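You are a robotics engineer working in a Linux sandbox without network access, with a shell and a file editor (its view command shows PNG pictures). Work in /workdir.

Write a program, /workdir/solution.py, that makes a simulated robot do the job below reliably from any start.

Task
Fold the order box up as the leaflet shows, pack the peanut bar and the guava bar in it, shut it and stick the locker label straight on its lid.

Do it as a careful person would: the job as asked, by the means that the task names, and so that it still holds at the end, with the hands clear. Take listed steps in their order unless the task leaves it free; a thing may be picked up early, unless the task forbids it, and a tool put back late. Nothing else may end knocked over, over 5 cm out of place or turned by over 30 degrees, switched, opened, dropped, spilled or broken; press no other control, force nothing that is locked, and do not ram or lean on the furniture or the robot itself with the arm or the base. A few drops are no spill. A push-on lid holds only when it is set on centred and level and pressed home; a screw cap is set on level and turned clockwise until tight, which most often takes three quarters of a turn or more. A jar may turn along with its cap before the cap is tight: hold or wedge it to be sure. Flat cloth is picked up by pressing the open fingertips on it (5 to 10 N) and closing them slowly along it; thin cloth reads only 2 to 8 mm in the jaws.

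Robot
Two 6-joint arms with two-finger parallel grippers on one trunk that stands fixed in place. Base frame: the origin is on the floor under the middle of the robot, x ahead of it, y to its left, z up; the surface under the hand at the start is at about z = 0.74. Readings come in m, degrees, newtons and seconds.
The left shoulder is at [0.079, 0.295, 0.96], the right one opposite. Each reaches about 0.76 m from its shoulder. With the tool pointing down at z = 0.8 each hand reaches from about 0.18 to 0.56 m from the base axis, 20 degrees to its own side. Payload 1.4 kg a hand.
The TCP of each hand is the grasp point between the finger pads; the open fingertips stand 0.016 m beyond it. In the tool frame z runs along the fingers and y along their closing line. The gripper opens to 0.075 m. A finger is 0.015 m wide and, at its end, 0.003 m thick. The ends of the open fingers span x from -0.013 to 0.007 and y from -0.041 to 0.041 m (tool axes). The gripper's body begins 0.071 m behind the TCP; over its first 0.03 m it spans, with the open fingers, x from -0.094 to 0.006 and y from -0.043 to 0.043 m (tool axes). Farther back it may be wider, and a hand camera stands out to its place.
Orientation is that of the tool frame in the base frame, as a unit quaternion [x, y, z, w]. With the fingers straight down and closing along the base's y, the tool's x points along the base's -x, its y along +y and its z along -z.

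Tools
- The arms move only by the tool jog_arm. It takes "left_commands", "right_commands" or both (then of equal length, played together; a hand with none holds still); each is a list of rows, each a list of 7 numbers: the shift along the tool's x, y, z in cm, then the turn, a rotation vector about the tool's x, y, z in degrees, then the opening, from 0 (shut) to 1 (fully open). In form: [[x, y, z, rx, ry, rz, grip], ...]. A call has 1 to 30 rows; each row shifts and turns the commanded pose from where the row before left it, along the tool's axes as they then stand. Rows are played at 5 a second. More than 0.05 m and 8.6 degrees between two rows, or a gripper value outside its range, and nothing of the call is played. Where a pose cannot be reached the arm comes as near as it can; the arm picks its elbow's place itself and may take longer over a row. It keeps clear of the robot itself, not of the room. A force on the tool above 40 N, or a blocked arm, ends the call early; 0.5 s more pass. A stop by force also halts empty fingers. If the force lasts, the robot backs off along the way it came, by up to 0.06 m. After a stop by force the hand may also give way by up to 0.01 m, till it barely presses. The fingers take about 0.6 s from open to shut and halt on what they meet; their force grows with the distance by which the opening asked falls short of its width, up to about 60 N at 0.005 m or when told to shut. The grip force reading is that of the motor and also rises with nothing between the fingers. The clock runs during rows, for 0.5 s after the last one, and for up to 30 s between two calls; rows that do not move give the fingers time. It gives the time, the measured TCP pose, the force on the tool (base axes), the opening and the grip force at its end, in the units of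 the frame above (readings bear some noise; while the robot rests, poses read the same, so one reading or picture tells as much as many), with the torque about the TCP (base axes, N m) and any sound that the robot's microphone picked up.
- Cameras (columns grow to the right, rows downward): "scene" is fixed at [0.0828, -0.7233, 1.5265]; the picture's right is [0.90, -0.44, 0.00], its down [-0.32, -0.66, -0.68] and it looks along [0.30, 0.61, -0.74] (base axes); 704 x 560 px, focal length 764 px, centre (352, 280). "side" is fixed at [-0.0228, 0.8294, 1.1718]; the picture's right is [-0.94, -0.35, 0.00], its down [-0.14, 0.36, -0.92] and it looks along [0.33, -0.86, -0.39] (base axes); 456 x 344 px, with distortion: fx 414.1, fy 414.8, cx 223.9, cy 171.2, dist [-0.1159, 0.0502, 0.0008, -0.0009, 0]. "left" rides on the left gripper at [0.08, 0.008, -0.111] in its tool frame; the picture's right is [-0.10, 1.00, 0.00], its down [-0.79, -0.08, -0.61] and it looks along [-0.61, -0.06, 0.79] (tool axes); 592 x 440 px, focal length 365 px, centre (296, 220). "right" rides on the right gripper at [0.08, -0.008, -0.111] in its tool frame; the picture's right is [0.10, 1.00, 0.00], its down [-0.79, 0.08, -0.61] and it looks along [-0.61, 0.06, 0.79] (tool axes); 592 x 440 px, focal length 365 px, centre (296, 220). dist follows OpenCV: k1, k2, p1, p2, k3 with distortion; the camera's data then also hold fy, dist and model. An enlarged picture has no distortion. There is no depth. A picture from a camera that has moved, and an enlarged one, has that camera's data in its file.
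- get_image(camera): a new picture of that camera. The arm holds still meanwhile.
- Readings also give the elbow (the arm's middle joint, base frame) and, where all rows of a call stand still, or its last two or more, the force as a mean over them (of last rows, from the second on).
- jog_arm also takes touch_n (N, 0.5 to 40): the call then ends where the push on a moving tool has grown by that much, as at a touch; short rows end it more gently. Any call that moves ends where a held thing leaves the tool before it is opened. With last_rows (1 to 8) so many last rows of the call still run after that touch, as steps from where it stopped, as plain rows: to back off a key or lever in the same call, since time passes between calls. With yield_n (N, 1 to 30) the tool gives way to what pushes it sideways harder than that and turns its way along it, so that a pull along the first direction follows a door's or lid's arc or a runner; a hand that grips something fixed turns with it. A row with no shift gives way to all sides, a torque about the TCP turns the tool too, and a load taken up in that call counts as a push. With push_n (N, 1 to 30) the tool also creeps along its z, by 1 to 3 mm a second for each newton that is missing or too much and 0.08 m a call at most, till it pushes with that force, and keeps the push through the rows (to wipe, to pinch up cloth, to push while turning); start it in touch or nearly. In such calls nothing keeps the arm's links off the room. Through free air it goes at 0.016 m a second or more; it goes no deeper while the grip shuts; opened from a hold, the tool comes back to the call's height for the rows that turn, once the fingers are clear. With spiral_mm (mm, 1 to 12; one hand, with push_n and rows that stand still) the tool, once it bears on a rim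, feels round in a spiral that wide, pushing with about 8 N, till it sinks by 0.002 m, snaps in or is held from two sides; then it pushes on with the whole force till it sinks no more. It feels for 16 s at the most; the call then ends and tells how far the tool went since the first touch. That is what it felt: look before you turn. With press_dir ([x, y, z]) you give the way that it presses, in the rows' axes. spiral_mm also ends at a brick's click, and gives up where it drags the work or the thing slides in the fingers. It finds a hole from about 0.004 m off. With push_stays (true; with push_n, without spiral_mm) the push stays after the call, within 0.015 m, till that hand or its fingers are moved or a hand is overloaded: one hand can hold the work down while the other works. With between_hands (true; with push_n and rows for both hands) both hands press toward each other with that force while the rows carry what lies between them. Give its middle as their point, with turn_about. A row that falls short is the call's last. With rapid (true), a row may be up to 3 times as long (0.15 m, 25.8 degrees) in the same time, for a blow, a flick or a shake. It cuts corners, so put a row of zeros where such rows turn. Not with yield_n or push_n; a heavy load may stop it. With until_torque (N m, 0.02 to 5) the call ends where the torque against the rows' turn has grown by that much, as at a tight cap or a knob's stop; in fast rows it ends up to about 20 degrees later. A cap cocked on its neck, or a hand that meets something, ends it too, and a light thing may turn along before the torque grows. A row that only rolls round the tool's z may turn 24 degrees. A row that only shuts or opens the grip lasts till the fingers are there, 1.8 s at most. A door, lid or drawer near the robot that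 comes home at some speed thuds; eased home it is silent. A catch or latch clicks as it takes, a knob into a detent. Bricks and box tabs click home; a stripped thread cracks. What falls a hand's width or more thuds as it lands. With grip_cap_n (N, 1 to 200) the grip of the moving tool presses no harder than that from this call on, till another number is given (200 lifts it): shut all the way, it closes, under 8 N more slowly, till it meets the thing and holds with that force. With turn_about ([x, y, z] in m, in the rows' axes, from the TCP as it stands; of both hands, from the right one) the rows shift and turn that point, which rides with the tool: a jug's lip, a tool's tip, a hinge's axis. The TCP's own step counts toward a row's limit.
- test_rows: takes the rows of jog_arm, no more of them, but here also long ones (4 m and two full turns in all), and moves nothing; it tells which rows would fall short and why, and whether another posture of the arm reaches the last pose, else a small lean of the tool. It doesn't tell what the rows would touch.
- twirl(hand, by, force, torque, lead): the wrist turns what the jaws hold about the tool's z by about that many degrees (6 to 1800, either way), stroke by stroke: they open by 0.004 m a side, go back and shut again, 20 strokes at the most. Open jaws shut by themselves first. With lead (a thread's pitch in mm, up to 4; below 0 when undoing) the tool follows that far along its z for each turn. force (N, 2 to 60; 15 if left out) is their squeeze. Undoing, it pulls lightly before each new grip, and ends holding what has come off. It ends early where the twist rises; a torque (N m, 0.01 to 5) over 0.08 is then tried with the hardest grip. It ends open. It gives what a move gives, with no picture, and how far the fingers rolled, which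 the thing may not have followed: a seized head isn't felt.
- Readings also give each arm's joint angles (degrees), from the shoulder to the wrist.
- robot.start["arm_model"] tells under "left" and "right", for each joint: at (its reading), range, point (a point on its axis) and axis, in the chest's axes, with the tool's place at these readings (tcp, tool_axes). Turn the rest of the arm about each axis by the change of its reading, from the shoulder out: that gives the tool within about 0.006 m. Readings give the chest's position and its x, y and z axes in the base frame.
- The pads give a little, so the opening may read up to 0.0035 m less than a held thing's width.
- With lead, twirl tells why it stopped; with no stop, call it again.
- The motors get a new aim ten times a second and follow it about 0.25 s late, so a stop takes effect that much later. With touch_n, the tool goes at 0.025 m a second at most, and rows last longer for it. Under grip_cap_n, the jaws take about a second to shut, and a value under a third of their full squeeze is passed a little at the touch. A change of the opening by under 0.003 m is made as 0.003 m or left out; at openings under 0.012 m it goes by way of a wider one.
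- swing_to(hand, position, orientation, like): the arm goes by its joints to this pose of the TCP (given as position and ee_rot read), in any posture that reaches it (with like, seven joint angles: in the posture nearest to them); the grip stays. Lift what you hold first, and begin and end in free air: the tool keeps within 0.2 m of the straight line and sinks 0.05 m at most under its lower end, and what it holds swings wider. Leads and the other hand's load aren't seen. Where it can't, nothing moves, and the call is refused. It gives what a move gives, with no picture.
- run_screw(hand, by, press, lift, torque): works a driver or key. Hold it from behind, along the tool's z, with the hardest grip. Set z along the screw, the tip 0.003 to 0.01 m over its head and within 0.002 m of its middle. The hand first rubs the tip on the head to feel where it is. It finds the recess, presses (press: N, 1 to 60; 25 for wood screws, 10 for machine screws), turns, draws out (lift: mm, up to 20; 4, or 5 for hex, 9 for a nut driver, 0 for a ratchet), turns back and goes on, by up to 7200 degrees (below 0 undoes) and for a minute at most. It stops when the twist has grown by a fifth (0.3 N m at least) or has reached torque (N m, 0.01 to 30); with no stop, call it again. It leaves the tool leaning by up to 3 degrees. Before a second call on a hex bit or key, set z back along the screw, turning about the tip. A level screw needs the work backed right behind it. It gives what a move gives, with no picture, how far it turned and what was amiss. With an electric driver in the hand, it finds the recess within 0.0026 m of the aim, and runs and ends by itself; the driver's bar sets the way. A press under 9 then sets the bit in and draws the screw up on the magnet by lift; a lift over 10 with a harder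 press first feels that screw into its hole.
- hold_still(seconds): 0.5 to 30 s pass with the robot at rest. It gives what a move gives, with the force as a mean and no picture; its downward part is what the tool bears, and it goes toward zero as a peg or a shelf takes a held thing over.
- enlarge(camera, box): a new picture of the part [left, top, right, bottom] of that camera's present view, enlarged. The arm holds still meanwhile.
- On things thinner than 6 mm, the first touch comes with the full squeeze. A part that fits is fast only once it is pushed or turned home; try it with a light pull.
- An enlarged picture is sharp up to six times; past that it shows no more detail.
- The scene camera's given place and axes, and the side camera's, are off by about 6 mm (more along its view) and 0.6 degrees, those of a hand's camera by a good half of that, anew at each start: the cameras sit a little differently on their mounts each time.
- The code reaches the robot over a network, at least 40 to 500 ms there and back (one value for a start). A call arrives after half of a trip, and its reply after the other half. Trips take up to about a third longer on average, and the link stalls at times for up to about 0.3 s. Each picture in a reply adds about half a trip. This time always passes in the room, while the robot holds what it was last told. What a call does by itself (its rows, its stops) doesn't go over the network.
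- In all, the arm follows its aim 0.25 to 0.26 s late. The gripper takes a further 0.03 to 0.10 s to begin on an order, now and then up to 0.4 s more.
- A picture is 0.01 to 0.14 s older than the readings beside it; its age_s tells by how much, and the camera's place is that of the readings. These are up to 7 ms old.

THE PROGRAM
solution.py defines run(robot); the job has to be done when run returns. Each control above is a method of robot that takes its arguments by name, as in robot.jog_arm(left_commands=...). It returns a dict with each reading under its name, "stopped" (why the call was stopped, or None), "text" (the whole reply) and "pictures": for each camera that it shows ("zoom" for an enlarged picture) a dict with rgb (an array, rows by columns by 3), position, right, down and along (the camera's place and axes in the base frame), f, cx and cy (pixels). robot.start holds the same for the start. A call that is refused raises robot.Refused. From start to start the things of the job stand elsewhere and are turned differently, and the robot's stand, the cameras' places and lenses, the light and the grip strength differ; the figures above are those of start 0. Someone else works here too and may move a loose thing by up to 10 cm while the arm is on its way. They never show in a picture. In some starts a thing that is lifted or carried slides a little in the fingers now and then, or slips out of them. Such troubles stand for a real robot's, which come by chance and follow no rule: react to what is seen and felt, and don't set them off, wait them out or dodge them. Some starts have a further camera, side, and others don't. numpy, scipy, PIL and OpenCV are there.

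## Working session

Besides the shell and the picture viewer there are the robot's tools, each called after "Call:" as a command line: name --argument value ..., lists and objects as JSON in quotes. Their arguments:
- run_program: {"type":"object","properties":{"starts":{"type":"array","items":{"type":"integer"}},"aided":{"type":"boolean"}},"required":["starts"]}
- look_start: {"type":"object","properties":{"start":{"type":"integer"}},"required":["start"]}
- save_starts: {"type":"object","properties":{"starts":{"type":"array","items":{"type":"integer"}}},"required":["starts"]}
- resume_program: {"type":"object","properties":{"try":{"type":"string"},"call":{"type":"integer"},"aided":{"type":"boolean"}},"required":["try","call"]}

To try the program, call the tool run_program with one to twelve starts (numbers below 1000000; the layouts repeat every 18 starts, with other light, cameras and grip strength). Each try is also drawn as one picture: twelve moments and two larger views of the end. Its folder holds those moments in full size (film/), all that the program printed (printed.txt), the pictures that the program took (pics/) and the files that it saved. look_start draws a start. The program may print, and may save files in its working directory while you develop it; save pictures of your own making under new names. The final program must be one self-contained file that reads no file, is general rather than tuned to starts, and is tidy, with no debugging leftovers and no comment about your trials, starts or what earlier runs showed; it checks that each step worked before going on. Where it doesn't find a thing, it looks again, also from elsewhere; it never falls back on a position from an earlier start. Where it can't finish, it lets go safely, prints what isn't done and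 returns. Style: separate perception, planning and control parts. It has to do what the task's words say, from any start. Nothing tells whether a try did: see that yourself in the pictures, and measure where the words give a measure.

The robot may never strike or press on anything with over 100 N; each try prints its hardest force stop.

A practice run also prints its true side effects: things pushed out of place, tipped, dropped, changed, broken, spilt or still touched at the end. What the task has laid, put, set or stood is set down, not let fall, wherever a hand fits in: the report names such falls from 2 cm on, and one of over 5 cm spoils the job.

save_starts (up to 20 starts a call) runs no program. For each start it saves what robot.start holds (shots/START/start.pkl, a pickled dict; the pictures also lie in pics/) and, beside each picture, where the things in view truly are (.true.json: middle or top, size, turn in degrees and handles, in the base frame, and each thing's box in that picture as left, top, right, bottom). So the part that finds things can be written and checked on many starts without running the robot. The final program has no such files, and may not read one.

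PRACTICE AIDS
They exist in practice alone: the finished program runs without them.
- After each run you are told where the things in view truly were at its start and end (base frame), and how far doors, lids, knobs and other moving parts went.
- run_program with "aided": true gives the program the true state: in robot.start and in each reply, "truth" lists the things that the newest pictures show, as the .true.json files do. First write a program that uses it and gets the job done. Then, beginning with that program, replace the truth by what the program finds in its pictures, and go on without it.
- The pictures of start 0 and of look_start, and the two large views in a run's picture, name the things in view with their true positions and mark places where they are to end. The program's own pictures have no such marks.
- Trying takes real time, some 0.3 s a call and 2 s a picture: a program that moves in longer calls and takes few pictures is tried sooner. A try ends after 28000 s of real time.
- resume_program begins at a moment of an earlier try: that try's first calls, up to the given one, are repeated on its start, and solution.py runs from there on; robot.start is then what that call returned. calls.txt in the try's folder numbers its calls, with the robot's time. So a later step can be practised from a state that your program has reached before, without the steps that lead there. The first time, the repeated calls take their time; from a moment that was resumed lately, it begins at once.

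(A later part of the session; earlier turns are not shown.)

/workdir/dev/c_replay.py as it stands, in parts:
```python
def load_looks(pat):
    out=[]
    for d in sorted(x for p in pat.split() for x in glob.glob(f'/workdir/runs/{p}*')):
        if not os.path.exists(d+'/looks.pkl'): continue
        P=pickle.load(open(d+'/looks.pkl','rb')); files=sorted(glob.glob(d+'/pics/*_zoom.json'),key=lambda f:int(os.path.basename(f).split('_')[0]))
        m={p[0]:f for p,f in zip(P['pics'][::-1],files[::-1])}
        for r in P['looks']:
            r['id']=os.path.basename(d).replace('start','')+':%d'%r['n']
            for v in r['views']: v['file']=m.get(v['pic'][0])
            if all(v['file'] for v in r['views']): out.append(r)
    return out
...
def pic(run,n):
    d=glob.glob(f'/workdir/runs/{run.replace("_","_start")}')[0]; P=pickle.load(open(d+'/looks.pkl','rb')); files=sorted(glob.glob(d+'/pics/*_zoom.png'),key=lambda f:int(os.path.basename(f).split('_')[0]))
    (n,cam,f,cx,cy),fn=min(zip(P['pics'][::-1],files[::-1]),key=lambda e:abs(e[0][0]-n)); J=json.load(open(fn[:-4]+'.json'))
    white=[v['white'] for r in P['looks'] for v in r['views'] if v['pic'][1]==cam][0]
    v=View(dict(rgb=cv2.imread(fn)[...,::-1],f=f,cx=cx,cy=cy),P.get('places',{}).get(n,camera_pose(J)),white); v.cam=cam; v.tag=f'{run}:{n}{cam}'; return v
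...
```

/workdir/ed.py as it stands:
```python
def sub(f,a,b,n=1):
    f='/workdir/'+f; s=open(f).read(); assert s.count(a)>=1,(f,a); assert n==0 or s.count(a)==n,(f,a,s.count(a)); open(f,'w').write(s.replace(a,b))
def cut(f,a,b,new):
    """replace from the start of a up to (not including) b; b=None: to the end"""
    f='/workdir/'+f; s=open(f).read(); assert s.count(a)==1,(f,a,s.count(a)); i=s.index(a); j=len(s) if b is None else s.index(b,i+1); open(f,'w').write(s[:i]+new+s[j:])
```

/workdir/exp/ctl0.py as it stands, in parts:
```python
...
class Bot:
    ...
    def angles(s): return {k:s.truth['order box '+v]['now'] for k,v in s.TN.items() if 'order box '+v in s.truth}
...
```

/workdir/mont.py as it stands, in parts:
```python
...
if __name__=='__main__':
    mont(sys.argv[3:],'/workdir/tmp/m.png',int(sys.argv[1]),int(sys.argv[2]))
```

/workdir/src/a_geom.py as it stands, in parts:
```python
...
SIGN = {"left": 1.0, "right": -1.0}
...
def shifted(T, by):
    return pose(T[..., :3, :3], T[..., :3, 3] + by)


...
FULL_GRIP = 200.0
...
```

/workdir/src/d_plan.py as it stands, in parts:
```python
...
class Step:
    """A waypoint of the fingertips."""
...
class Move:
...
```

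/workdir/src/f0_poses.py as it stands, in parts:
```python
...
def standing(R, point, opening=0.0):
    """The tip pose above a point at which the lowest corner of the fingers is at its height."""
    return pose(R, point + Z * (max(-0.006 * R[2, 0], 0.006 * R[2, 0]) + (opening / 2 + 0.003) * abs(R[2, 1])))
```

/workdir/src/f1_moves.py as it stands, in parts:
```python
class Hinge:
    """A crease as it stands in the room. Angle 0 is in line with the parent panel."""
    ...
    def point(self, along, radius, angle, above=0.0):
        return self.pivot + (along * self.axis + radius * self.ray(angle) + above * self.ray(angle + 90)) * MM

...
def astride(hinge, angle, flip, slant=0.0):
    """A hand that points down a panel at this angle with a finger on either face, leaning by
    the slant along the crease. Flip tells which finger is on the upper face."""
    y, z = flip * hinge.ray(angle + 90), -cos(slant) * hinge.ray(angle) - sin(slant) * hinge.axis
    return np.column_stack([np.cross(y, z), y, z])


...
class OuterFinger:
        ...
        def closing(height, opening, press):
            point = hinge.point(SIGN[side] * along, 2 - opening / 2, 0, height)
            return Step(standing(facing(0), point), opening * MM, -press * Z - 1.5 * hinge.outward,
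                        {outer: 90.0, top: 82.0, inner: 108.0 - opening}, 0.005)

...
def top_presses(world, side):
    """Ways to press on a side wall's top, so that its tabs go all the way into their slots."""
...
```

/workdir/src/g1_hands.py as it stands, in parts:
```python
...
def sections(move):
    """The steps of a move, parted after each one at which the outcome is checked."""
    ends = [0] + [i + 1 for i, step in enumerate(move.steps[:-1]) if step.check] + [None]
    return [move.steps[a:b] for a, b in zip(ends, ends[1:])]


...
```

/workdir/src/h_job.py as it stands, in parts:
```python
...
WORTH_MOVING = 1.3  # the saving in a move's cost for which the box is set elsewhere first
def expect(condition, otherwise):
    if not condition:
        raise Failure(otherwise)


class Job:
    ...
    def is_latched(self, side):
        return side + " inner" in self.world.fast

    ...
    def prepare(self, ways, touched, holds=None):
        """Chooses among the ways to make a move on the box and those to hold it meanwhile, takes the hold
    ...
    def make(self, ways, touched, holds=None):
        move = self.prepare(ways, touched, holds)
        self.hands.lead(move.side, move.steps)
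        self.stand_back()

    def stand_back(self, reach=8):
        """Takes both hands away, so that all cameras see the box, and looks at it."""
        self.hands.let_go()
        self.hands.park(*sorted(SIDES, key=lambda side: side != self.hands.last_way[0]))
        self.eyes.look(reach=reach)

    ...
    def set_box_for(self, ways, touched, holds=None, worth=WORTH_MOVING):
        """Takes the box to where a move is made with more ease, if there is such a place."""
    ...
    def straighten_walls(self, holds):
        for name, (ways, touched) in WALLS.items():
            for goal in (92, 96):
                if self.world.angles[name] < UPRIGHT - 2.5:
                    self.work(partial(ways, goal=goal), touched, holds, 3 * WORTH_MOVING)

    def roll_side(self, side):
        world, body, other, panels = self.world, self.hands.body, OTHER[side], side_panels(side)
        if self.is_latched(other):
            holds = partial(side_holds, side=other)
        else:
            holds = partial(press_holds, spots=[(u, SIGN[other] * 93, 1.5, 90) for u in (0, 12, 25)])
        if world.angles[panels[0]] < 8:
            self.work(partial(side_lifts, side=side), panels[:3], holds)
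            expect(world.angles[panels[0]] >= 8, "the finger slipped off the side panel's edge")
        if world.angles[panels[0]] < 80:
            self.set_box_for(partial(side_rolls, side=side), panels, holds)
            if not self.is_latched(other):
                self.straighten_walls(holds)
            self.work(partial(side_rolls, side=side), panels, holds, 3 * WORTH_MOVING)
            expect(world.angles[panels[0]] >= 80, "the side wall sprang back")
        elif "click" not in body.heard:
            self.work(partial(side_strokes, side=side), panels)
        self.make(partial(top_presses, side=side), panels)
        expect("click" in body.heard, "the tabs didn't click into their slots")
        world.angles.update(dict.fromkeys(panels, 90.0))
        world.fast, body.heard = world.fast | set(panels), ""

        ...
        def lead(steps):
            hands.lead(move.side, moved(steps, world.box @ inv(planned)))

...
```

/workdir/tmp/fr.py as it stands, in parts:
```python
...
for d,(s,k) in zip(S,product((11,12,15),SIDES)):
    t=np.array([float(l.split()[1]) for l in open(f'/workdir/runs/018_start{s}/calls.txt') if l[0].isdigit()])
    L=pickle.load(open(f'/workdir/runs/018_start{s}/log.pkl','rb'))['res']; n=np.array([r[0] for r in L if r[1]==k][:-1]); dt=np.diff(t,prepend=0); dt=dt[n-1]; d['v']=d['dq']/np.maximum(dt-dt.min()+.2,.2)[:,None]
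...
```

```bash
cd /workdir && grep -n "^def \|^class " src/f1_moves.py; sed -n '/^def side_lifts/,$p' src/f1_moves.py
```

```text
1:class Hinge:
22:def astride(hinge, angle, flip, slant=0.0):
29:def drawn_back(tip, by):
34:class OuterFinger:
81:def press_holds(world, spots, force=18.0, aside=0.0, above=0.04):
101:def pinch_hold(world, side, R, spot, force, panels, cost, note):
108:def front_holds(world, side):
113:def side_holds(world, side):
118:def carried(world, name, grip, states, pace=0.008):
124:def first_folds(world, goal):
153:def finger_hull(opening=0.0):
164:def against(frame, name, tip, away, face=-1):
179:def pushing(world, hinge, R, along, radius, angle, effort=1.0, clear=0.0, face=-1, **more):
191:def there_and_back(start, goal, stride=20, end=None):
203:def front_wall_folds(world, goal):
216:def back_wall_folds(world, goal):
241:def wall_press(world, name, step, force, lead=0.0):
254:def looked_up(table, key):
259:def ear_folds(world, name, goal):
286:def side_lifts(world, side):
300:def side_rolls(world, side):
352:def stroke_down(low, squeeze):
359:def side_strokes(world, side):
368:def top_presses(world, side):
def side_lifts(world, side):
    hinge = Hinge(world, side + " outer")
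    moves = []
    for flip, slant in product((1, -1), (-15, 0, 15)):
        finger = OuterFinger(hinge, 121.8, 0.0, flip, slant)
        steps = finger.bite(11, 5.0)
        steps += [finger.step(hinge.point(0, 121.8 + beyond, 0, above), 25, 55, push=push, pace=0.004)
                  for beyond, above, push in ((10, 6, 0 * Z), (8, -2, -2 * Z), (-10, -2, -Z - 5 * hinge.outward), (-14, 5, -1 * hinge.outward))]
        steps += [finger.under(a, 30, 22, 55, e) for a, e in ((25, 1), (45, 1), (65, 1), (45, 0.5), (25, 0))]
        steps += [finger.under(25, 30, 22, 55, 0, clear=30)]
        moves.append(Move(side, steps + [replace(steps[-1], tip=shifted(steps[-1].tip, 0.03 * Z))], (slant / 10) ** 2, (flip, slant)))
    return moves


def side_rolls(world, side):
    """Ways to stand an outer wall up with shut fingers and to roll its inner wall over with one of
    them, while the other comes down behind the outer wall; at last they pinch the two together.
    A wall that has sprung back curled is stood up between the open fingers."""
    outer, top, inner = (side + part for part in (" outer", " top", " inner"))
    hinge, moves = Hinge(world, outer), []
    for flip, ahead, along, first_tilt in product((1, -1), (0, 12, 24), (-10, 0), (45, 34)):
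        def facing(tilt):
            return astride(hinge, 90 - tilt, flip, -SIGN[side] * ahead)

        def rising(angle, clear=0.0):
            away = -hinge.ray(angle + 90)
            tip = pose(facing(np.interp(angle, [15, 90], [first_tilt, 20])), hinge.point(SIGN[side] * along, 104, angle))
            tip = against(world.frames(**{outer: angle})[inner], inner, tip, unit(away + hinge.outward))[0]
            return Step(shifted(tip, clear * hinge.outward), 0.0, hinge.resistance(angle, 110) * (not clear), {outer: angle}, 0.012)

        def cradling(angle, effort=1.0):
            R = facing(105 - angle)
            tip = pose(R, hinge.point(SIGN[side] * along, 46, angle, -2) + 0.019 * flip * R[:, 1])
            return Step(tip, 0.038, effort * hinge.resistance(angle, 55), {outer: angle})

        def rolling(over, down, radius, backing, inward=0.0, **more):
            state = {outer: 90.0, top: over, inner: down}
            frame, R = world.frames(**state)[inner], facing(np.interp(over + down, [0, 100, 160], [20, 18, 0]))
            pad = apply(frame, [along * MM, SIGN[side] * (158.1 + radius) * MM, -CARD / 2])
            pad = pad + 0.003 * max(cos(over + down), 0) * hinge.outward
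            opening = max(0.0, backing * MM - (pad - hinge.pivot) @ hinge.outward) / abs(R[:, 1] @ hinge.outward)
            push = hinge.moment / (radius * MM) * frame[:3, 2]
            if inward:
                push = push * Z - inward * hinge.outward
            return Step(shifted(standing(R, pad), -flip * R[:, 1] * opening / 2), opening, push, state, 0.005, **more)

        def closing(height, opening, press):
            point = hinge.point(SIGN[side] * along, 2 - opening / 2, 0, height)
            return Step(standing(facing(0), point), opening * MM, -press * Z - 1.5 * hinge.outward,
                        {outer: 90.0, top: 82.0, inner: 108.0 - opening}, 0.005)

        start = max(world.angles[outer], 14)
        if world.angles[top] + world.angles[inner] < 60:
            first = rising(start, 0.025)
            steps = [Step(shifted(first.tip, 0.03 * Z)), first] + [rising(angle) for angle in span(start, 92, 20)]
            steps += [rolling(20, 10, 36, -10), rolling(50, 10, 30, 10), rolling(85, 15, 26, 20)]
        else:
            first = cradling(start - 8, 0.0)
            steps = [replace(first, tip=drawn_back(first.tip, 0.04)), first] + [cradling(angle) for angle in span(start, 90, 15)]
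        steps += [rolling(90, 30, 25, 2, 3, dwell=8.0), closing(25, 38, 4), closing(1.5, 38, 4), closing(1.5, 28, 1),
                  closing(1.5, 18, 0), closing(3, 10, 0)]
        steps += stroke_down(closing(1.5, 10, 0).tip, 6.5)
        moves.append(Move(side, steps, (ahead / 40) ** 2 + (45 - first_tilt) / 15, (flip, ahead, along, first_tilt)))
    return moves


def stroke_down(low, squeeze):
    """The steps of fingers that pinch a rolled wall lightly and slide down it to this pose, which draws its tabs into their slots."""
    high = shifted(low, 0.018 * Z)
    return [Step(high, 0.016), Step(high, squeeze=squeeze), Step(high, push=-squeeze * Z), Step(low, push=-(10 + 1.3 * squeeze) * Z, pace=0.003),
            Step(low), Step(low, 0.03, squeeze=FULL_GRIP), Step(shifted(low, 0.07 * Z), 0.03)]


def side_strokes(world, side):
    """Ways to stroke a wall down once more that is rolled in while its tabs still stand on the bottom."""
    hinge, moves = Hinge(world, side + " outer"), []
    for flip, ahead, along in product((1, -1), (0, 12, 24), (-10, 0)):
        steps = stroke_down(standing(astride(hinge, 90, flip, -SIGN[side] * ahead), hinge.point(SIGN[side] * along, -3, 0, 1.5)), 10.0)
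        moves.append(Move(side, [steps[-1], Step(steps[0].tip, 0.03, exact=True)] + steps, (ahead / 40) ** 2, (flip, ahead, along)))
    return moves


def top_presses(world, side):
    """Ways to press on a side wall's top, so that its tabs go all the way into their slots."""
    moves = []
    for back in (10, 18):
        R = world.box[:3, :3] @ hand(-90 * SIGN[side], (-back, 0))
        tip = standing(R, apply(world.box, [-0.012, SIGN[side] * 0.087, 0.0596]))
        above, home = Step(shifted(tip, 0.025 * Z)), dict.fromkeys(side_panels(side), 90.0)
        steps = [above, Step(shifted(tip, 0.006 * Z), exact=True), Step(tip, pace=0.003), Step(tip, 0.0, -16 * Z, home, dwell=1.0)]
        moves.append(Move(side, steps + [Step(tip), above], back / 20, back))
    return moves
```

```bash
cd /workdir && sed -n 18,27p dev/c_replay.py | cut -c1-260; python3 - <<'E'
import os
d='runs/118_start150'; calls=[int(l.split()[0]) for l in open(d+'/calls.txt') if 'enlarge' in l or 'get_image' in l]
P=sorted(f for f in os.listdir(d+'/pics') if f.endswith('zoom.png')); print(len(P),len(calls)); print([(c,p[:3]) for c,p in zip(calls,P) if 505<c<570])
E
cat > cp.py <<'E'
# cp.py RUN_S call call ... -> tmp/m.png (pictures of a clean run, by call number)
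import sys,os,cv2,numpy as np
d='/workdir/runs/'+sys.argv[1].replace('_','_start'); calls=[int(l.split()[0]) for l in open(d+'/calls.txt') if 'enlarge' in l]
P=dict(zip(calls,sorted((f for f in os.listdir(d+'/pics') if f.endswith('zoom.png')),key=lambda f:int(f.split('_')[0])))); W=int(os.environ.get('W',400)); n=int(os.environ.get('N',4)); I=[]
for c in map(int,sys.argv[2:]):
    im=cv2.imread(d+'/pics/'+P[c]); s=min(W/im.shape[1],W*.8/im.shape[0]); im=cv2.resize(im,None,fx=s,fy=s,interpolation=cv2.INTER_AREA); t=np.zeros((int(W*.8),W,3),np.uint8); t[:im.shape[0],:im.shape[1]]=im[:int(W*.8),:W]; cv2.putText(t,str(c),(3,16),0,.55,(0,0,255),2); I.append(t)
I+=[I[0]*0]*(-len(I)%n); cv2.imwrite('/workdir/tmp/m.png',np.vstack([np.hstack(I[i:i+n]) for i in range(0,len(I),n)]))
E
python3 cp.py 118_150 509 521 522 523 542 543 547 548 549 558 559 560
```

```text
        n,cam,f,cx,cy=v['pic']
        if cam in skip: continue
        w=View(dict(rgb=cv2.imread(v['file'][:-5]+'.png')[...,::-1],f=f,cx=cx,cy=cy),v['place'],v['white'],v['doubt'],rec_balls(r)); w.cam=cam; o.append(w)
    return o
def pic(run,n):
    d=glob.glob(f'/workdir/runs/{run.replace("_","_start")}')[0]; P=pickle.load(open(d+'/looks.pkl','rb')); files=sorted(glob.glob(d+'/pics/*_zoom.png'),key=lambda f:int(os.path.basename(f).split('_')[0]))
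    (n,cam,f,cx,cy),fn=min(zip(P['pics'][::-1],files[::-1]),key=lambda e:abs(e[0][0]-n)); J=json.load(open(fn[:-4]+'.json'))
    white=[v['white'] for r in P['looks'] for v in r['views'] if v['pic'][1]==cam][0]
    v=View(dict(rgb=cv2.imread(fn)[...,::-1],f=f,cx=cx,cy=cy),P.get('places',{}).get(n,camera_pose(J)),white); v.cam=cam; v.tag=f'{run}:{n}{cam}'; return v
def show(*spec,n=None,W=None):
292 292
[(509, '558'), (510, '559'), (511, '560'), (512, '561'), (514, '563'), (515, '564'), (516, '565'), (521, '570'), (522, '571'), (523, '572'), (542, '592'), (543, '593'), (544, '594'), (545, '595'), (547, '597'), (548, '598'), (549, '599'), (558, '608'), (559, '609'), (560, '610'), (561, '611'), (562, '612'), (563, '614'), (564, '615'), (565, '616'), (569, '620')]
```

View /workdir/tmp/m.png

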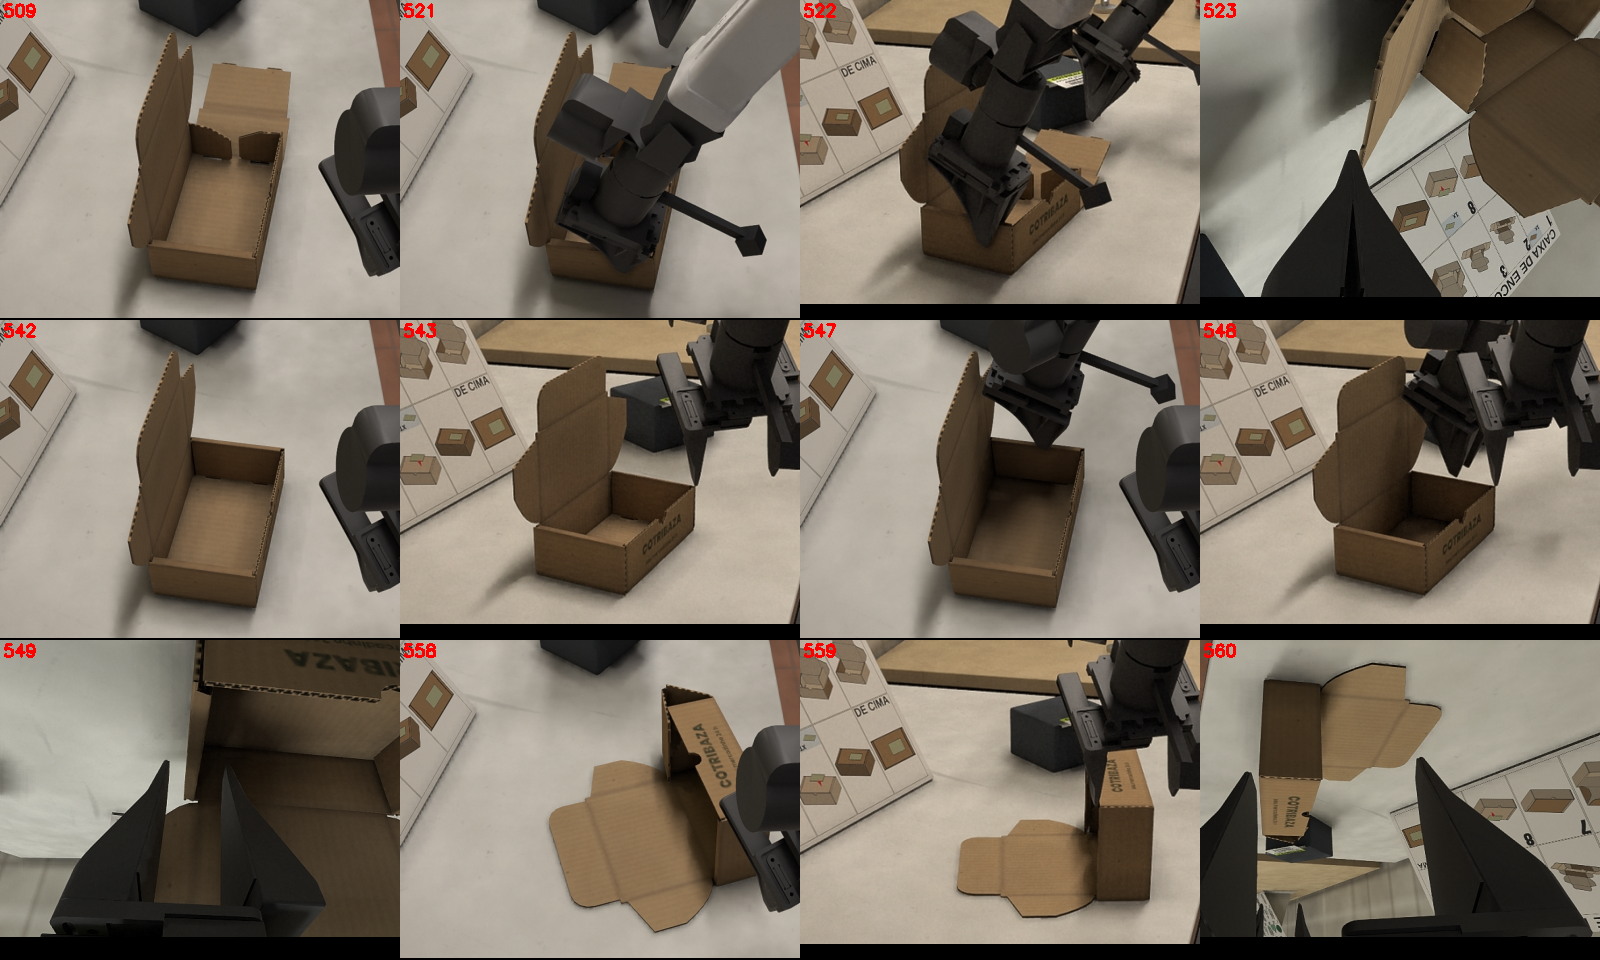

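```bash
cd /workdir && python3 - <<'E'
import glob,re,collections
C=collections.defaultdict(list)
for f in sorted(glob.glob('runs/10[3-7]_*/log.txt')+glob.glob('runs/112_*/log.txt')):
    st=0
    for l in open(f):
        m=re.search(r'== (\d+) ',l)
        if m: st=int(m[1])
        if 'force on the tool' in l: C[st].append(f[5:8]+'_'+f.split('start')[1].split('/')[0]+':'+l.split()[0]+re.search(r'\((l|r)',l)[1]+(re.findall(r'([\d.]+) N',l) or ['?'])[0])
for k in sorted(C): print(k,' '.join(C[k]))
E
grep -h "force on the tool" runs/112_*/log.txt | head -2; for s in 116 120 126; do echo S$s; grep "^13 " runs/112_start$s/trace.txt | awk '/dwell/{n++} n>=1' | head -8 | cut -c1-230; done; grep -n "== 12" -A22 runs/112_start116/log.txt | cut -c1-170
```

```text
12 103_80:457r40 104_102:443r40 104_102:453l40 104_105:454r40 104_90:431r40 104_93:442l40 107_125:460r40 112_129:492l40
13 104_101:485r40 104_97:592r40
492 844s   >> stopped in row 1 (left hand): the force on the tool passed its limit at 40 N (the readings are from after the 
S116
13 504 dwell |R -8,-77,46 e2,3,-0 p1,3,-4 f0,2,-2 F-4,-9,4 o32/1 || ro=90 rt=99 ri=18
13 506 r15 |L -19,92,30 e1,1,-0 p0,0,-12 f-0,-0,-12 F-1,-0,16 o9/30 |R -9,-89,23 e2,1,1 p0,0,0 f0,-0,-0 F-1,2,-5 o16/0 || ro=90 rt=70 ri=107
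13 508 r4 |R -8,-87,23 e2,2,1 p0,0,0 f0,-0,0 F1,1,-0 o10/6 || ro=90 rt=70 ri=108
13 510 r13 |L -19,91,30 e1,1,-0 p0,0,-12 f-0,-0,-11 F-2,2,15 o9/30 |R -10,-87,4 e1,3,-0 p0,0,0 f0,-1,1 F-0,3,8 o10/6 || ro=90 rt=69 ri=109
13 512 r4 |R -10,-95,4 e-1,-4,0 p0,0,0 f1,1,-1 F0,0,8 o29/0 || ro=90 rt=69 ri=109
13 514 r1 |R -10,-95,4 e-1,-4,0 p0,0,0 f1,1,-1 F0,1,9 o29/0 || ro=90 rt=69 ri=109
13 516 r9 |L -19,91,30 e1,1,-0 p0,0,-12 f-0,-0,-11 F-2,1,18 o9/30 |R -7,-91,74 e2,-2,0 p0,0,0 f-0,0,0 F-1,-0,-4 o30/0 || ro=90 rt=70 ri=109
13 518 r2 |L -17,90,31 e2,-0,1 p0,0,0 f-1,0,1 F0,-1,6 o9/30
S120
13 563 dwell |R -8,-78,46 e2,1,-1 p-0,3,-4 f-1,2,-2 F-5,-8,5 o32/2 || ro=90 rt=99 ri=17
13 565 r16 |L 4,94,25 e-6,6,-5 p0,0,-12 f0,-0,-11 F2,-1,8 o9/12 |R -11,-85,22 e-1,5,-0 p0,0,0 f-0,-1,1 F-2,-1,-4 o16/0 || ro=90 rt=70 ri=109 B-0.7,3.6,-0.3
13 567 r4 |R -10,-85,24 e-0,5,2 p0,0,0 f1,-1,-1 F-2,0,-0 o10/7 || ro=90 rt=69 ri=109 B-0.6,3.7,-0.0
13 569 r13 |L 4,94,24 e-7,5,-6 p0,0,-12 f0,-0,-12 F1,-1,8 o9/12 |R -8,-84,4 e2,6,0 p0,0,0 f0,-1,0 F0,2,8 o9/4 || ro=90 rt=81 ri=100 B-1.0,3.3,-0.3
13 571 r4 |R -8,-93,5 e2,-3,1 p0,0,0 f0,0,-1 F0,1,7 o30/0 || ro=90 rt=81 ri=98 B-1.0,3.6,-0.3
13 573 r1 |R -8,-93,5 e2,-3,1 p0,0,0 f0,0,-1 F1,1,6 o30/0 || ro=90 rt=81 ri=98 B-1.0,3.6,-0.3
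13 575 r9 |L 4,94,24 e-7,5,-6 p0,0,-12 f1,-0,-12 F2,-2,9 o9/12 |R -7,-90,75 e3,-0,1 p0,0,0 f-0,-0,-0 F-1,-1,-4 o30/0 || ro=90 rt=81 ri=98 B-1.0,3.6,-0.3
13 577 r2 |L 6,93,27 e-4,4,-3 p0,0,0 f1,-0,-0 F1,0,0 o9/12
S126
13 550 dwell |R -9,-78,45 e1,1,-1 p0,3,-4 f-0,3,-2 F-3,-7,5 o31/2 || ro=90 rt=99 ri=23
13 552 r15 |L -6,92,27 e-2,0,-3 p0,0,-12 f-2,0,-10 F-1,1,15 o9/26 |R -9,-88,25 e1,2,3 p0,0,0 f1,-0,-1 F-1,1,-5 o16/0 || ro=90 rt=70 ri=107
13 554 r4 |R -10,-88,25 e0,2,3 p0,0,0 f1,-0,-2 F-2,0,-0 o9/7 || ro=90 rt=70 ri=110
13 556 r13 |L -7,92,27 e-2,0,-3 p0,0,-12 f-2,0,-10 F-2,1,14 o9/27 |R -9,-87,5 e1,3,1 p0,0,0 f0,-1,0 F-1,-0,8 o9/8 || ro=90 rt=82 ri=98
13 558 r4 |R -10,-96,5 e-0,-5,1 p0,0,0 f1,1,-1 F1,0,8 o30/0 || ro=90 rt=82 ri=98
13 560 r1 |R -10,-96,5 e-0,-5,1 p0,0,0 f1,1,-1 F0,-1,8 o30/0 || ro=90 rt=82 ri=98
13 562 r9 |L -7,92,27 e-2,0,-3 p0,0,-12 f-2,0,-10 F-1,2,15 o9/27 |R -7,-92,75 e3,-2,1 p0,0,0 f-0,0,-0 F-0,-1,-3 o30/0 || ro=90 rt=82 ri=97
13 564 r2 |L -3,92,29 e2,0,-1 p0,0,0 f-3,-0,2 F2,-0,3 o9/27
62:348 723s == 12 left side wall (real 1150 cpu 56)
63-348 723s  # side_lifts L (-1, 0) c1.8 lw:4@11 | hold R (0, -93.0, 1.5, 90) c0.2 
64-370 773s    look 0.95 lo=24
65-370 773s  # front_wall_folds L (-120, (-12, 25), 40) c0.2  | hold R (0, -93.0, 1.5, 90) c0.2 
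66-385 804s    look 0.96 front=87?
67-385 804s  # back_wall_folds R (90, 0) c3.3  | hold L (0, -93.0, 1.5, 90) c0.5 front:0@0
68-400 839s    look 0.95 back=90?
69-400 839s  # side_rolls L (-1, 24, -10, 45) c7.5 tuck:-2@14 lid:2@9 lw:3@10 ARM:16@12 | hold R (0, -93.0, 1.5, 90) c0.3 
70-418 888s   >> heard: click, click
71-431 906s    look 0.92 lfe=90 lbe=90(!78) lo=90 lt=83(!69) li=97(!109)
72-431 906s  # top_presses L 10 c0.5 
73-434 913s    look 0.90 lbe=90(!81) lt=83(!66) li=97(!110)
74-445 928s    look 0.92 lbe=90(!78) lt=89(!67) li=90(!110)
75-445 928s == 13 right side wall (real 1448 cpu 68)
76-445 928s  # side_lifts R (1, 0) c2.5 feeder:10@15 rw:5@20 | hold L (-20, 25) c0.0 
77-455 950s    look 0.95 front=88
78-474 991s    look 0.92 ro=22
79-474 991s    BOXTO 404,40,-12.0
80-474 991s  # box_returns L (1, 0, 38) c0.0 
81-489 1019s    look 0.91 box 403,43,-11.8
82-489 1019s  # side_rolls R (1, 24, -10, 45) c4.5 tuck:2@22 lid:3@9 rw:4@10 ARM:20@11 | hold L (-20, 25) c0.0 
83-526 1094s    look 0.86 rfe=90(!77) rbe=89? ro=90 rt=70 ri=108
84-526 1094s  # top_presses R 10 c0.5 
```

```bash
cd /workdir && python3 - <<'E'
from ed import *
sub('src/f1_moves.py','''                  closing(1.5, 18, 0), closing(3, 10, 0)]
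        steps += stroke_down(closing(1.5, 10, 0).tip, 6.5)
''','''                  closing(1.5, 18, 0), replace(closing(3, 10, 0), check=True), *off_the_wall(closing(1.5, 10, 0).tip)]
''')
cut('src/f1_moves.py','def stroke_down(low, squeeze):','def top_presses(','''def off_the_wall(low):
    return [Step(low, 0.03, squeeze=FULL_GRIP), Step(shifted(low, 0.07 * Z), 0.03)]


def stroke_down(low, squeeze):
    """The steps of fingers that pinch a rolled wall lightly and slide down it to this pose, which draws its tabs into their slots."""
    high = shifted(low, 0.018 * Z)
    return [Step(high, 0.016), Step(high, squeeze=squeeze), Step(high, push=-squeeze * Z),
            Step(low, push=-(10 + 1.3 * squeeze) * Z, pace=0.003), Step(low, 0.01)]


def side_pinches(world, side):
    """Ways to take a wall between the fingers again that is rolled in while its tabs still stand on the bottom."""
    hinge, moves = Hinge(world, side + " outer"), []
    for flip, ahead, along in product((1, -1), (0, 12, 24), (-10, 0)):
        low = standing(astride(hinge, 90, flip, -SIGN[side] * ahead), hinge.point(SIGN[side] * along, -3, 0, 1.5))
        steps = [off_the_wall(low)[-1], Step(shifted(low, 0.018 * Z), 0.03, exact=True, check=True), *off_the_wall(low)]
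        moves.append(Move(side, steps, (ahead / 40) ** 2, (flip, ahead, along)))
    return moves


''')
cut('src/h_job.py','''        if world.angles[panels[0]] < 80:
            self.set_box_for(partial(side_rolls''','''        self.make(partial(top_presses''','''        if world.angles[panels[0]] < 80:
            self.set_box_for(partial(side_rolls, side=side), panels, holds)
            if not self.is_latched(other):
                self.straighten_walls(holds)
            self.latch(partial(side_rolls, side=side), panels, holds)
        elif "click" not in body.heard:
            self.latch(partial(side_pinches, side=side), panels, holds)
''')
sub('src/h_job.py','''    def roll_side(self, side):''','''    def latch(self, ways, panels, holds):
        """Gets a rolled side wall between the fingers in the best of these ways, and strokes it down until it clicks."""
        self.set_box_for(ways, panels, holds, 3 * WORTH_MOVING)
        move = self.prepare(ways, panels, holds)
        taking, leaving = sections(move)
        self.hands.lead(move.side, taking)
        for squeeze in (6.5, 10.0, 8.0):
            self.hands.lead(move.side, stroke_down(leaving[0].tip, squeeze))
            if "click" in self.hands.body.heard:
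                break
        self.hands.lead(move.side, leaving)
        self.stand_back()
        expect(self.world.angles[panels[0]] >= 80, "the side wall sprang back")

    def roll_side(self, side):''')
E
grep -n "def latch" -A42 src/h_job.py; grep -n "click" runs/11[2]_*/log.txt runs/107_*/log.txt | wc -l; python3 - <<'E'
import glob,re
for f in sorted(glob.glob('/workdir/runs/10[347]_*/log.txt')+glob.glob('/workdir/runs/112_*/log.txt')):
    st=0; o=[]
    for l in open(f):
        m=re.search(r'== (\d+) ',l)
        if m: st=int(m[1])
        if 'FAIL' in l: o.append(f"{st}:"+re.sub(r' \[.*','',l.split('FAIL ')[1].strip())[:46])
    if o: print(f[14:17],f.split('start')[1].split('/')[0],' | '.join(o))
E
```

```text
242:    def latch(self, ways, panels, holds):
243-        """Gets a rolled side wall between the fingers in the best of these ways, and strokes it down until it clicks."""
244-        self.set_box_for(ways, panels, holds, 3 * WORTH_MOVING)
245-        move = self.prepare(ways, panels, holds)
246-        taking, leaving = sections(move)
247-        self.hands.lead(move.side, taking)
248-        for squeeze in (6.5, 10.0, 8.0):
249-            self.hands.lead(move.side, stroke_down(leaving[0].tip, squeeze))
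250-            if "click" in self.hands.body.heard:
251-                break
252-        self.hands.lead(move.side, leaving)
253-        self.stand_back()
254-        expect(self.world.angles[panels[0]] >= 80, "the side wall sprang back")
255-
256-    def roll_side(self, side):
257-        world, body, other, panels = self.world, self.hands.body, OTHER[side], side_panels(side)
258-        if self.is_latched(other):
259-            holds = partial(side_holds, side=other)
260-        else:
261-            holds = partial(press_holds, spots=[(u, SIGN[other] * 93, 1.5, 90) for u in (0, 12, 25)])
262-        if world.angles[panels[0]] < 8:
263-            self.work(partial(side_lifts, side=side), panels[:3], holds)
264-            expect(world.angles[panels[0]] >= 8, "the finger slipped off the side panel's edge")
265-        if world.angles[panels[0]] < 80:
266-            self.set_box_for(partial(side_rolls, side=side), panels, holds)
267-            if not self.is_latched(other):
268-                self.straighten_walls(holds)
269-            self.latch(partial(side_rolls, side=side), panels, holds)
270-        elif "click" not in body.heard:
271-            self.latch(partial(side_pinches, side=side), panels, holds)
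272-        self.make(partial(top_presses, side=side), panels)
273-        expect("click" in body.heard, "the tabs didn't click into their slots")
274-        world.angles.update(dict.fromkeys(panels, 90.0))
275-        world.fast, body.heard = world.fast | set(panels), ""
276-
277-    def reach_for(self, name, place, ways, touched):
278-        """Brings a hand to the start of the best way to take a thing. Gives that move for the
279-        thing as it is seen from there, and the thing's pose."""
280-        for _ in range(TRIES):
281-            planned, move = place, self.planner.best(ways(place), touched)
282-            self.hands.approach(move)
283-            place = self.eyes.locate(name, planned, [move.side])
284-            if apart(place, planned, 0.04) < 0.012:
45
103 72 1:the peanut bar slipped out of the fingers
103 77 20:the label isn't in the fingers | 20:the label isn't seen | 20:the label isn't seen
103 79 1:the peanut bar isn't in the fingers
103 80 19:the tuck flap isn't inside the front wall | 19:the tuck flap isn't inside the front wall | 19:the tuck flap isn't inside the front wall
103 81 1:a move ended early: out of reach | 12:the tabs didn't click into their slots
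103 84 1:the finger slipped off the front edge
103 86 1:a move ended early: out of reach
103 87 1:the guava bar slipped out of the fingers | 1:the guava bar isn't in the fingers | 1:no arm reaches there
103 89 19:the tuck flap isn't inside the front wall | 19:the tuck flap isn't inside the front wall | 19:the tuck flap isn't inside the front wall
104 102 1:the finger slipped off the front edge
104 105 19:SABOTAGE | 19:the tuck flap isn't bent far enough | 19:the tuck flap isn't bent far enough
104 106 1:a move fell short | 1:a move fell short | 1:the box can't be held there
104 90 12:the box can't be held there | 15:the guava bar slipped out of the fingers
104 91 19:SABOTAGE | 20:a move fell short | 20:a move fell short | 20:a move fell short
104 93 15:the guava bar isn't in the fingers | 19:SABOTAGE | 19:the tuck flap isn't bent far enough
104 97 19:the lid doesn't come down
107 105 19:SABOTAGE
107 106 12:the box can't be held there
107 110 12:the box can't be held there | 12:the tabs didn't click into their slots | 14:the peanut bar isn't in the fingers | 19:SABOTAGE
107 113 13:the tabs didn't click into their slots
107 116 1:the guava bar isn't in the fingers | 1:the finger slipped off the front edge | 1:the finger slipped off the front edge
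107 117 14:the peanut bar isn't in the fingers | 19:SABOTAGE
107 118 15:the guava bar isn't in the fingers | 15:the guava bar isn't in the fingers | 15:the guava bar isn't in the fingers
107 125 15:the guava bar isn't in the fingers | 19:the tuck flap isn't bent far enough
112 116 13:the tabs didn't click into their slots
112 120 1:the finger slipped off the front edge | 1:out of the arm's reach
112 128 1:the peanut bar slipped out of the fingers | 14:the peanut bar slipped out of the fingers | 14:the peanut bar isn't seen | 14:the peanut bar isn't seen
112 131 14:the peanut bar isn't in the fingers | 19:the tuck flap isn't bent far enough
112 142 2:no arm reaches there | 2:no arm reaches there | 2:no arm reaches there
```

```bash
cd /workdir && ls && diff -r src src_good1 | head -200
```

```text
__pycache__
bd.sh
build.sh
bx.sh
bx_old.sh
cp.py
dev
dry.py
dryall.sh
ed.py
exp
lib.py
mont.py
off.py
out.sh
pics
plot.py
rep.sh
runs
shots
sm.py
solution.py
solution_good1.py
src
src_good1
src_old
src_old1
src_old2
src_old3
src_old4
src_old5
src_old6
src_old7
src_old8
src_old9
start0
tmp
tr.sh
v.py
diff -r src/f1_moves.py src_good1/f1_moves.py
346c346,347
<                   closing(1.5, 18, 0), replace(closing(3, 10, 0), check=True), *off_the_wall(closing(1.5, 10, 0).tip)]
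---
>                   closing(1.5, 18, 0), closing(3, 10, 0)]
>         steps += stroke_down(closing(1.5, 10, 0).tip, 6.5)
351,354d351
< def off_the_wall(low):
<     return [Step(low, 0.03, squeeze=FULL_GRIP), Step(shifted(low, 0.07 * Z), 0.03)]
< 
< 
358,359c355,356
<     return [Step(high, 0.016), Step(high, squeeze=squeeze), Step(high, push=-squeeze * Z),
<             Step(low, push=-(10 + 1.3 * squeeze) * Z, pace=0.003), Step(low, 0.01)]
---
>     return [Step(high, 0.016), Step(high, squeeze=squeeze), Step(high, push=-squeeze * Z), Step(low, push=-(10 + 1.3 * squeeze) * Z, pace=0.003),
>             Step(low), Step(low, 0.03, squeeze=FULL_GRIP), Step(shifted(low, 0.07 * Z), 0.03)]
362,363c359,360
< def side_pinches(world, side):
<     """Ways to take a wall between the fingers again that is rolled in while its tabs still stand on the bottom."""
---
> def side_strokes(world, side):
>     """Ways to stroke a wall down once more that is rolled in while its tabs still stand on the bottom."""
366,368c363,364
<         low = standing(astride(hinge, 90, flip, -SIGN[side] * ahead), hinge.point(SIGN[side] * along, -3, 0, 1.5))
<         steps = [off_the_wall(low)[-1], Step(shifted(low, 0.018 * Z), 0.03, exact=True, check=True), *off_the_wall(low)]
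<         moves.append(Move(side, steps, (ahead / 40) ** 2, (flip, ahead, along)))
---
>         steps = stroke_down(standing(astride(hinge, 90, flip, -SIGN[side] * ahead), hinge.point(SIGN[side] * along, -3, 0, 1.5)), 10.0)
>         moves.append(Move(side, [steps[-1], Step(steps[0].tip, 0.03, exact=True)] + steps, (ahead / 40) ** 2, (flip, ahead, along)))
diff -r src/h_job.py src_good1/h_job.py
242,255d241
<     def latch(self, ways, panels, holds):
<         """Gets a rolled side wall between the fingers in the best of these ways, and strokes it down until it clicks."""
<         self.set_box_for(ways, panels, holds, 3 * WORTH_MOVING)
<         move = self.prepare(ways, panels, holds)
<         taking, leaving = sections(move)
<         self.hands.lead(move.side, taking)
<         for squeeze in (6.5, 10.0, 8.0):
<             self.hands.lead(move.side, stroke_down(leaving[0].tip, squeeze))
<             if "click" in self.hands.body.heard:
<                 break
<         self.hands.lead(move.side, leaving)
<         self.stand_back()
<         expect(self.world.angles[panels[0]] >= 80, "the side wall sprang back")
< 
269c255,256
<             self.latch(partial(side_rolls, side=side), panels, holds)
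---
>             self.work(partial(side_rolls, side=side), panels, holds, 3 * WORTH_MOVING)
>             expect(world.angles[panels[0]] >= 80, "the side wall sprang back")
271c258
<             self.latch(partial(side_pinches, side=side), panels, holds)
---
>             self.work(partial(side_strokes, side=side), panels)
```

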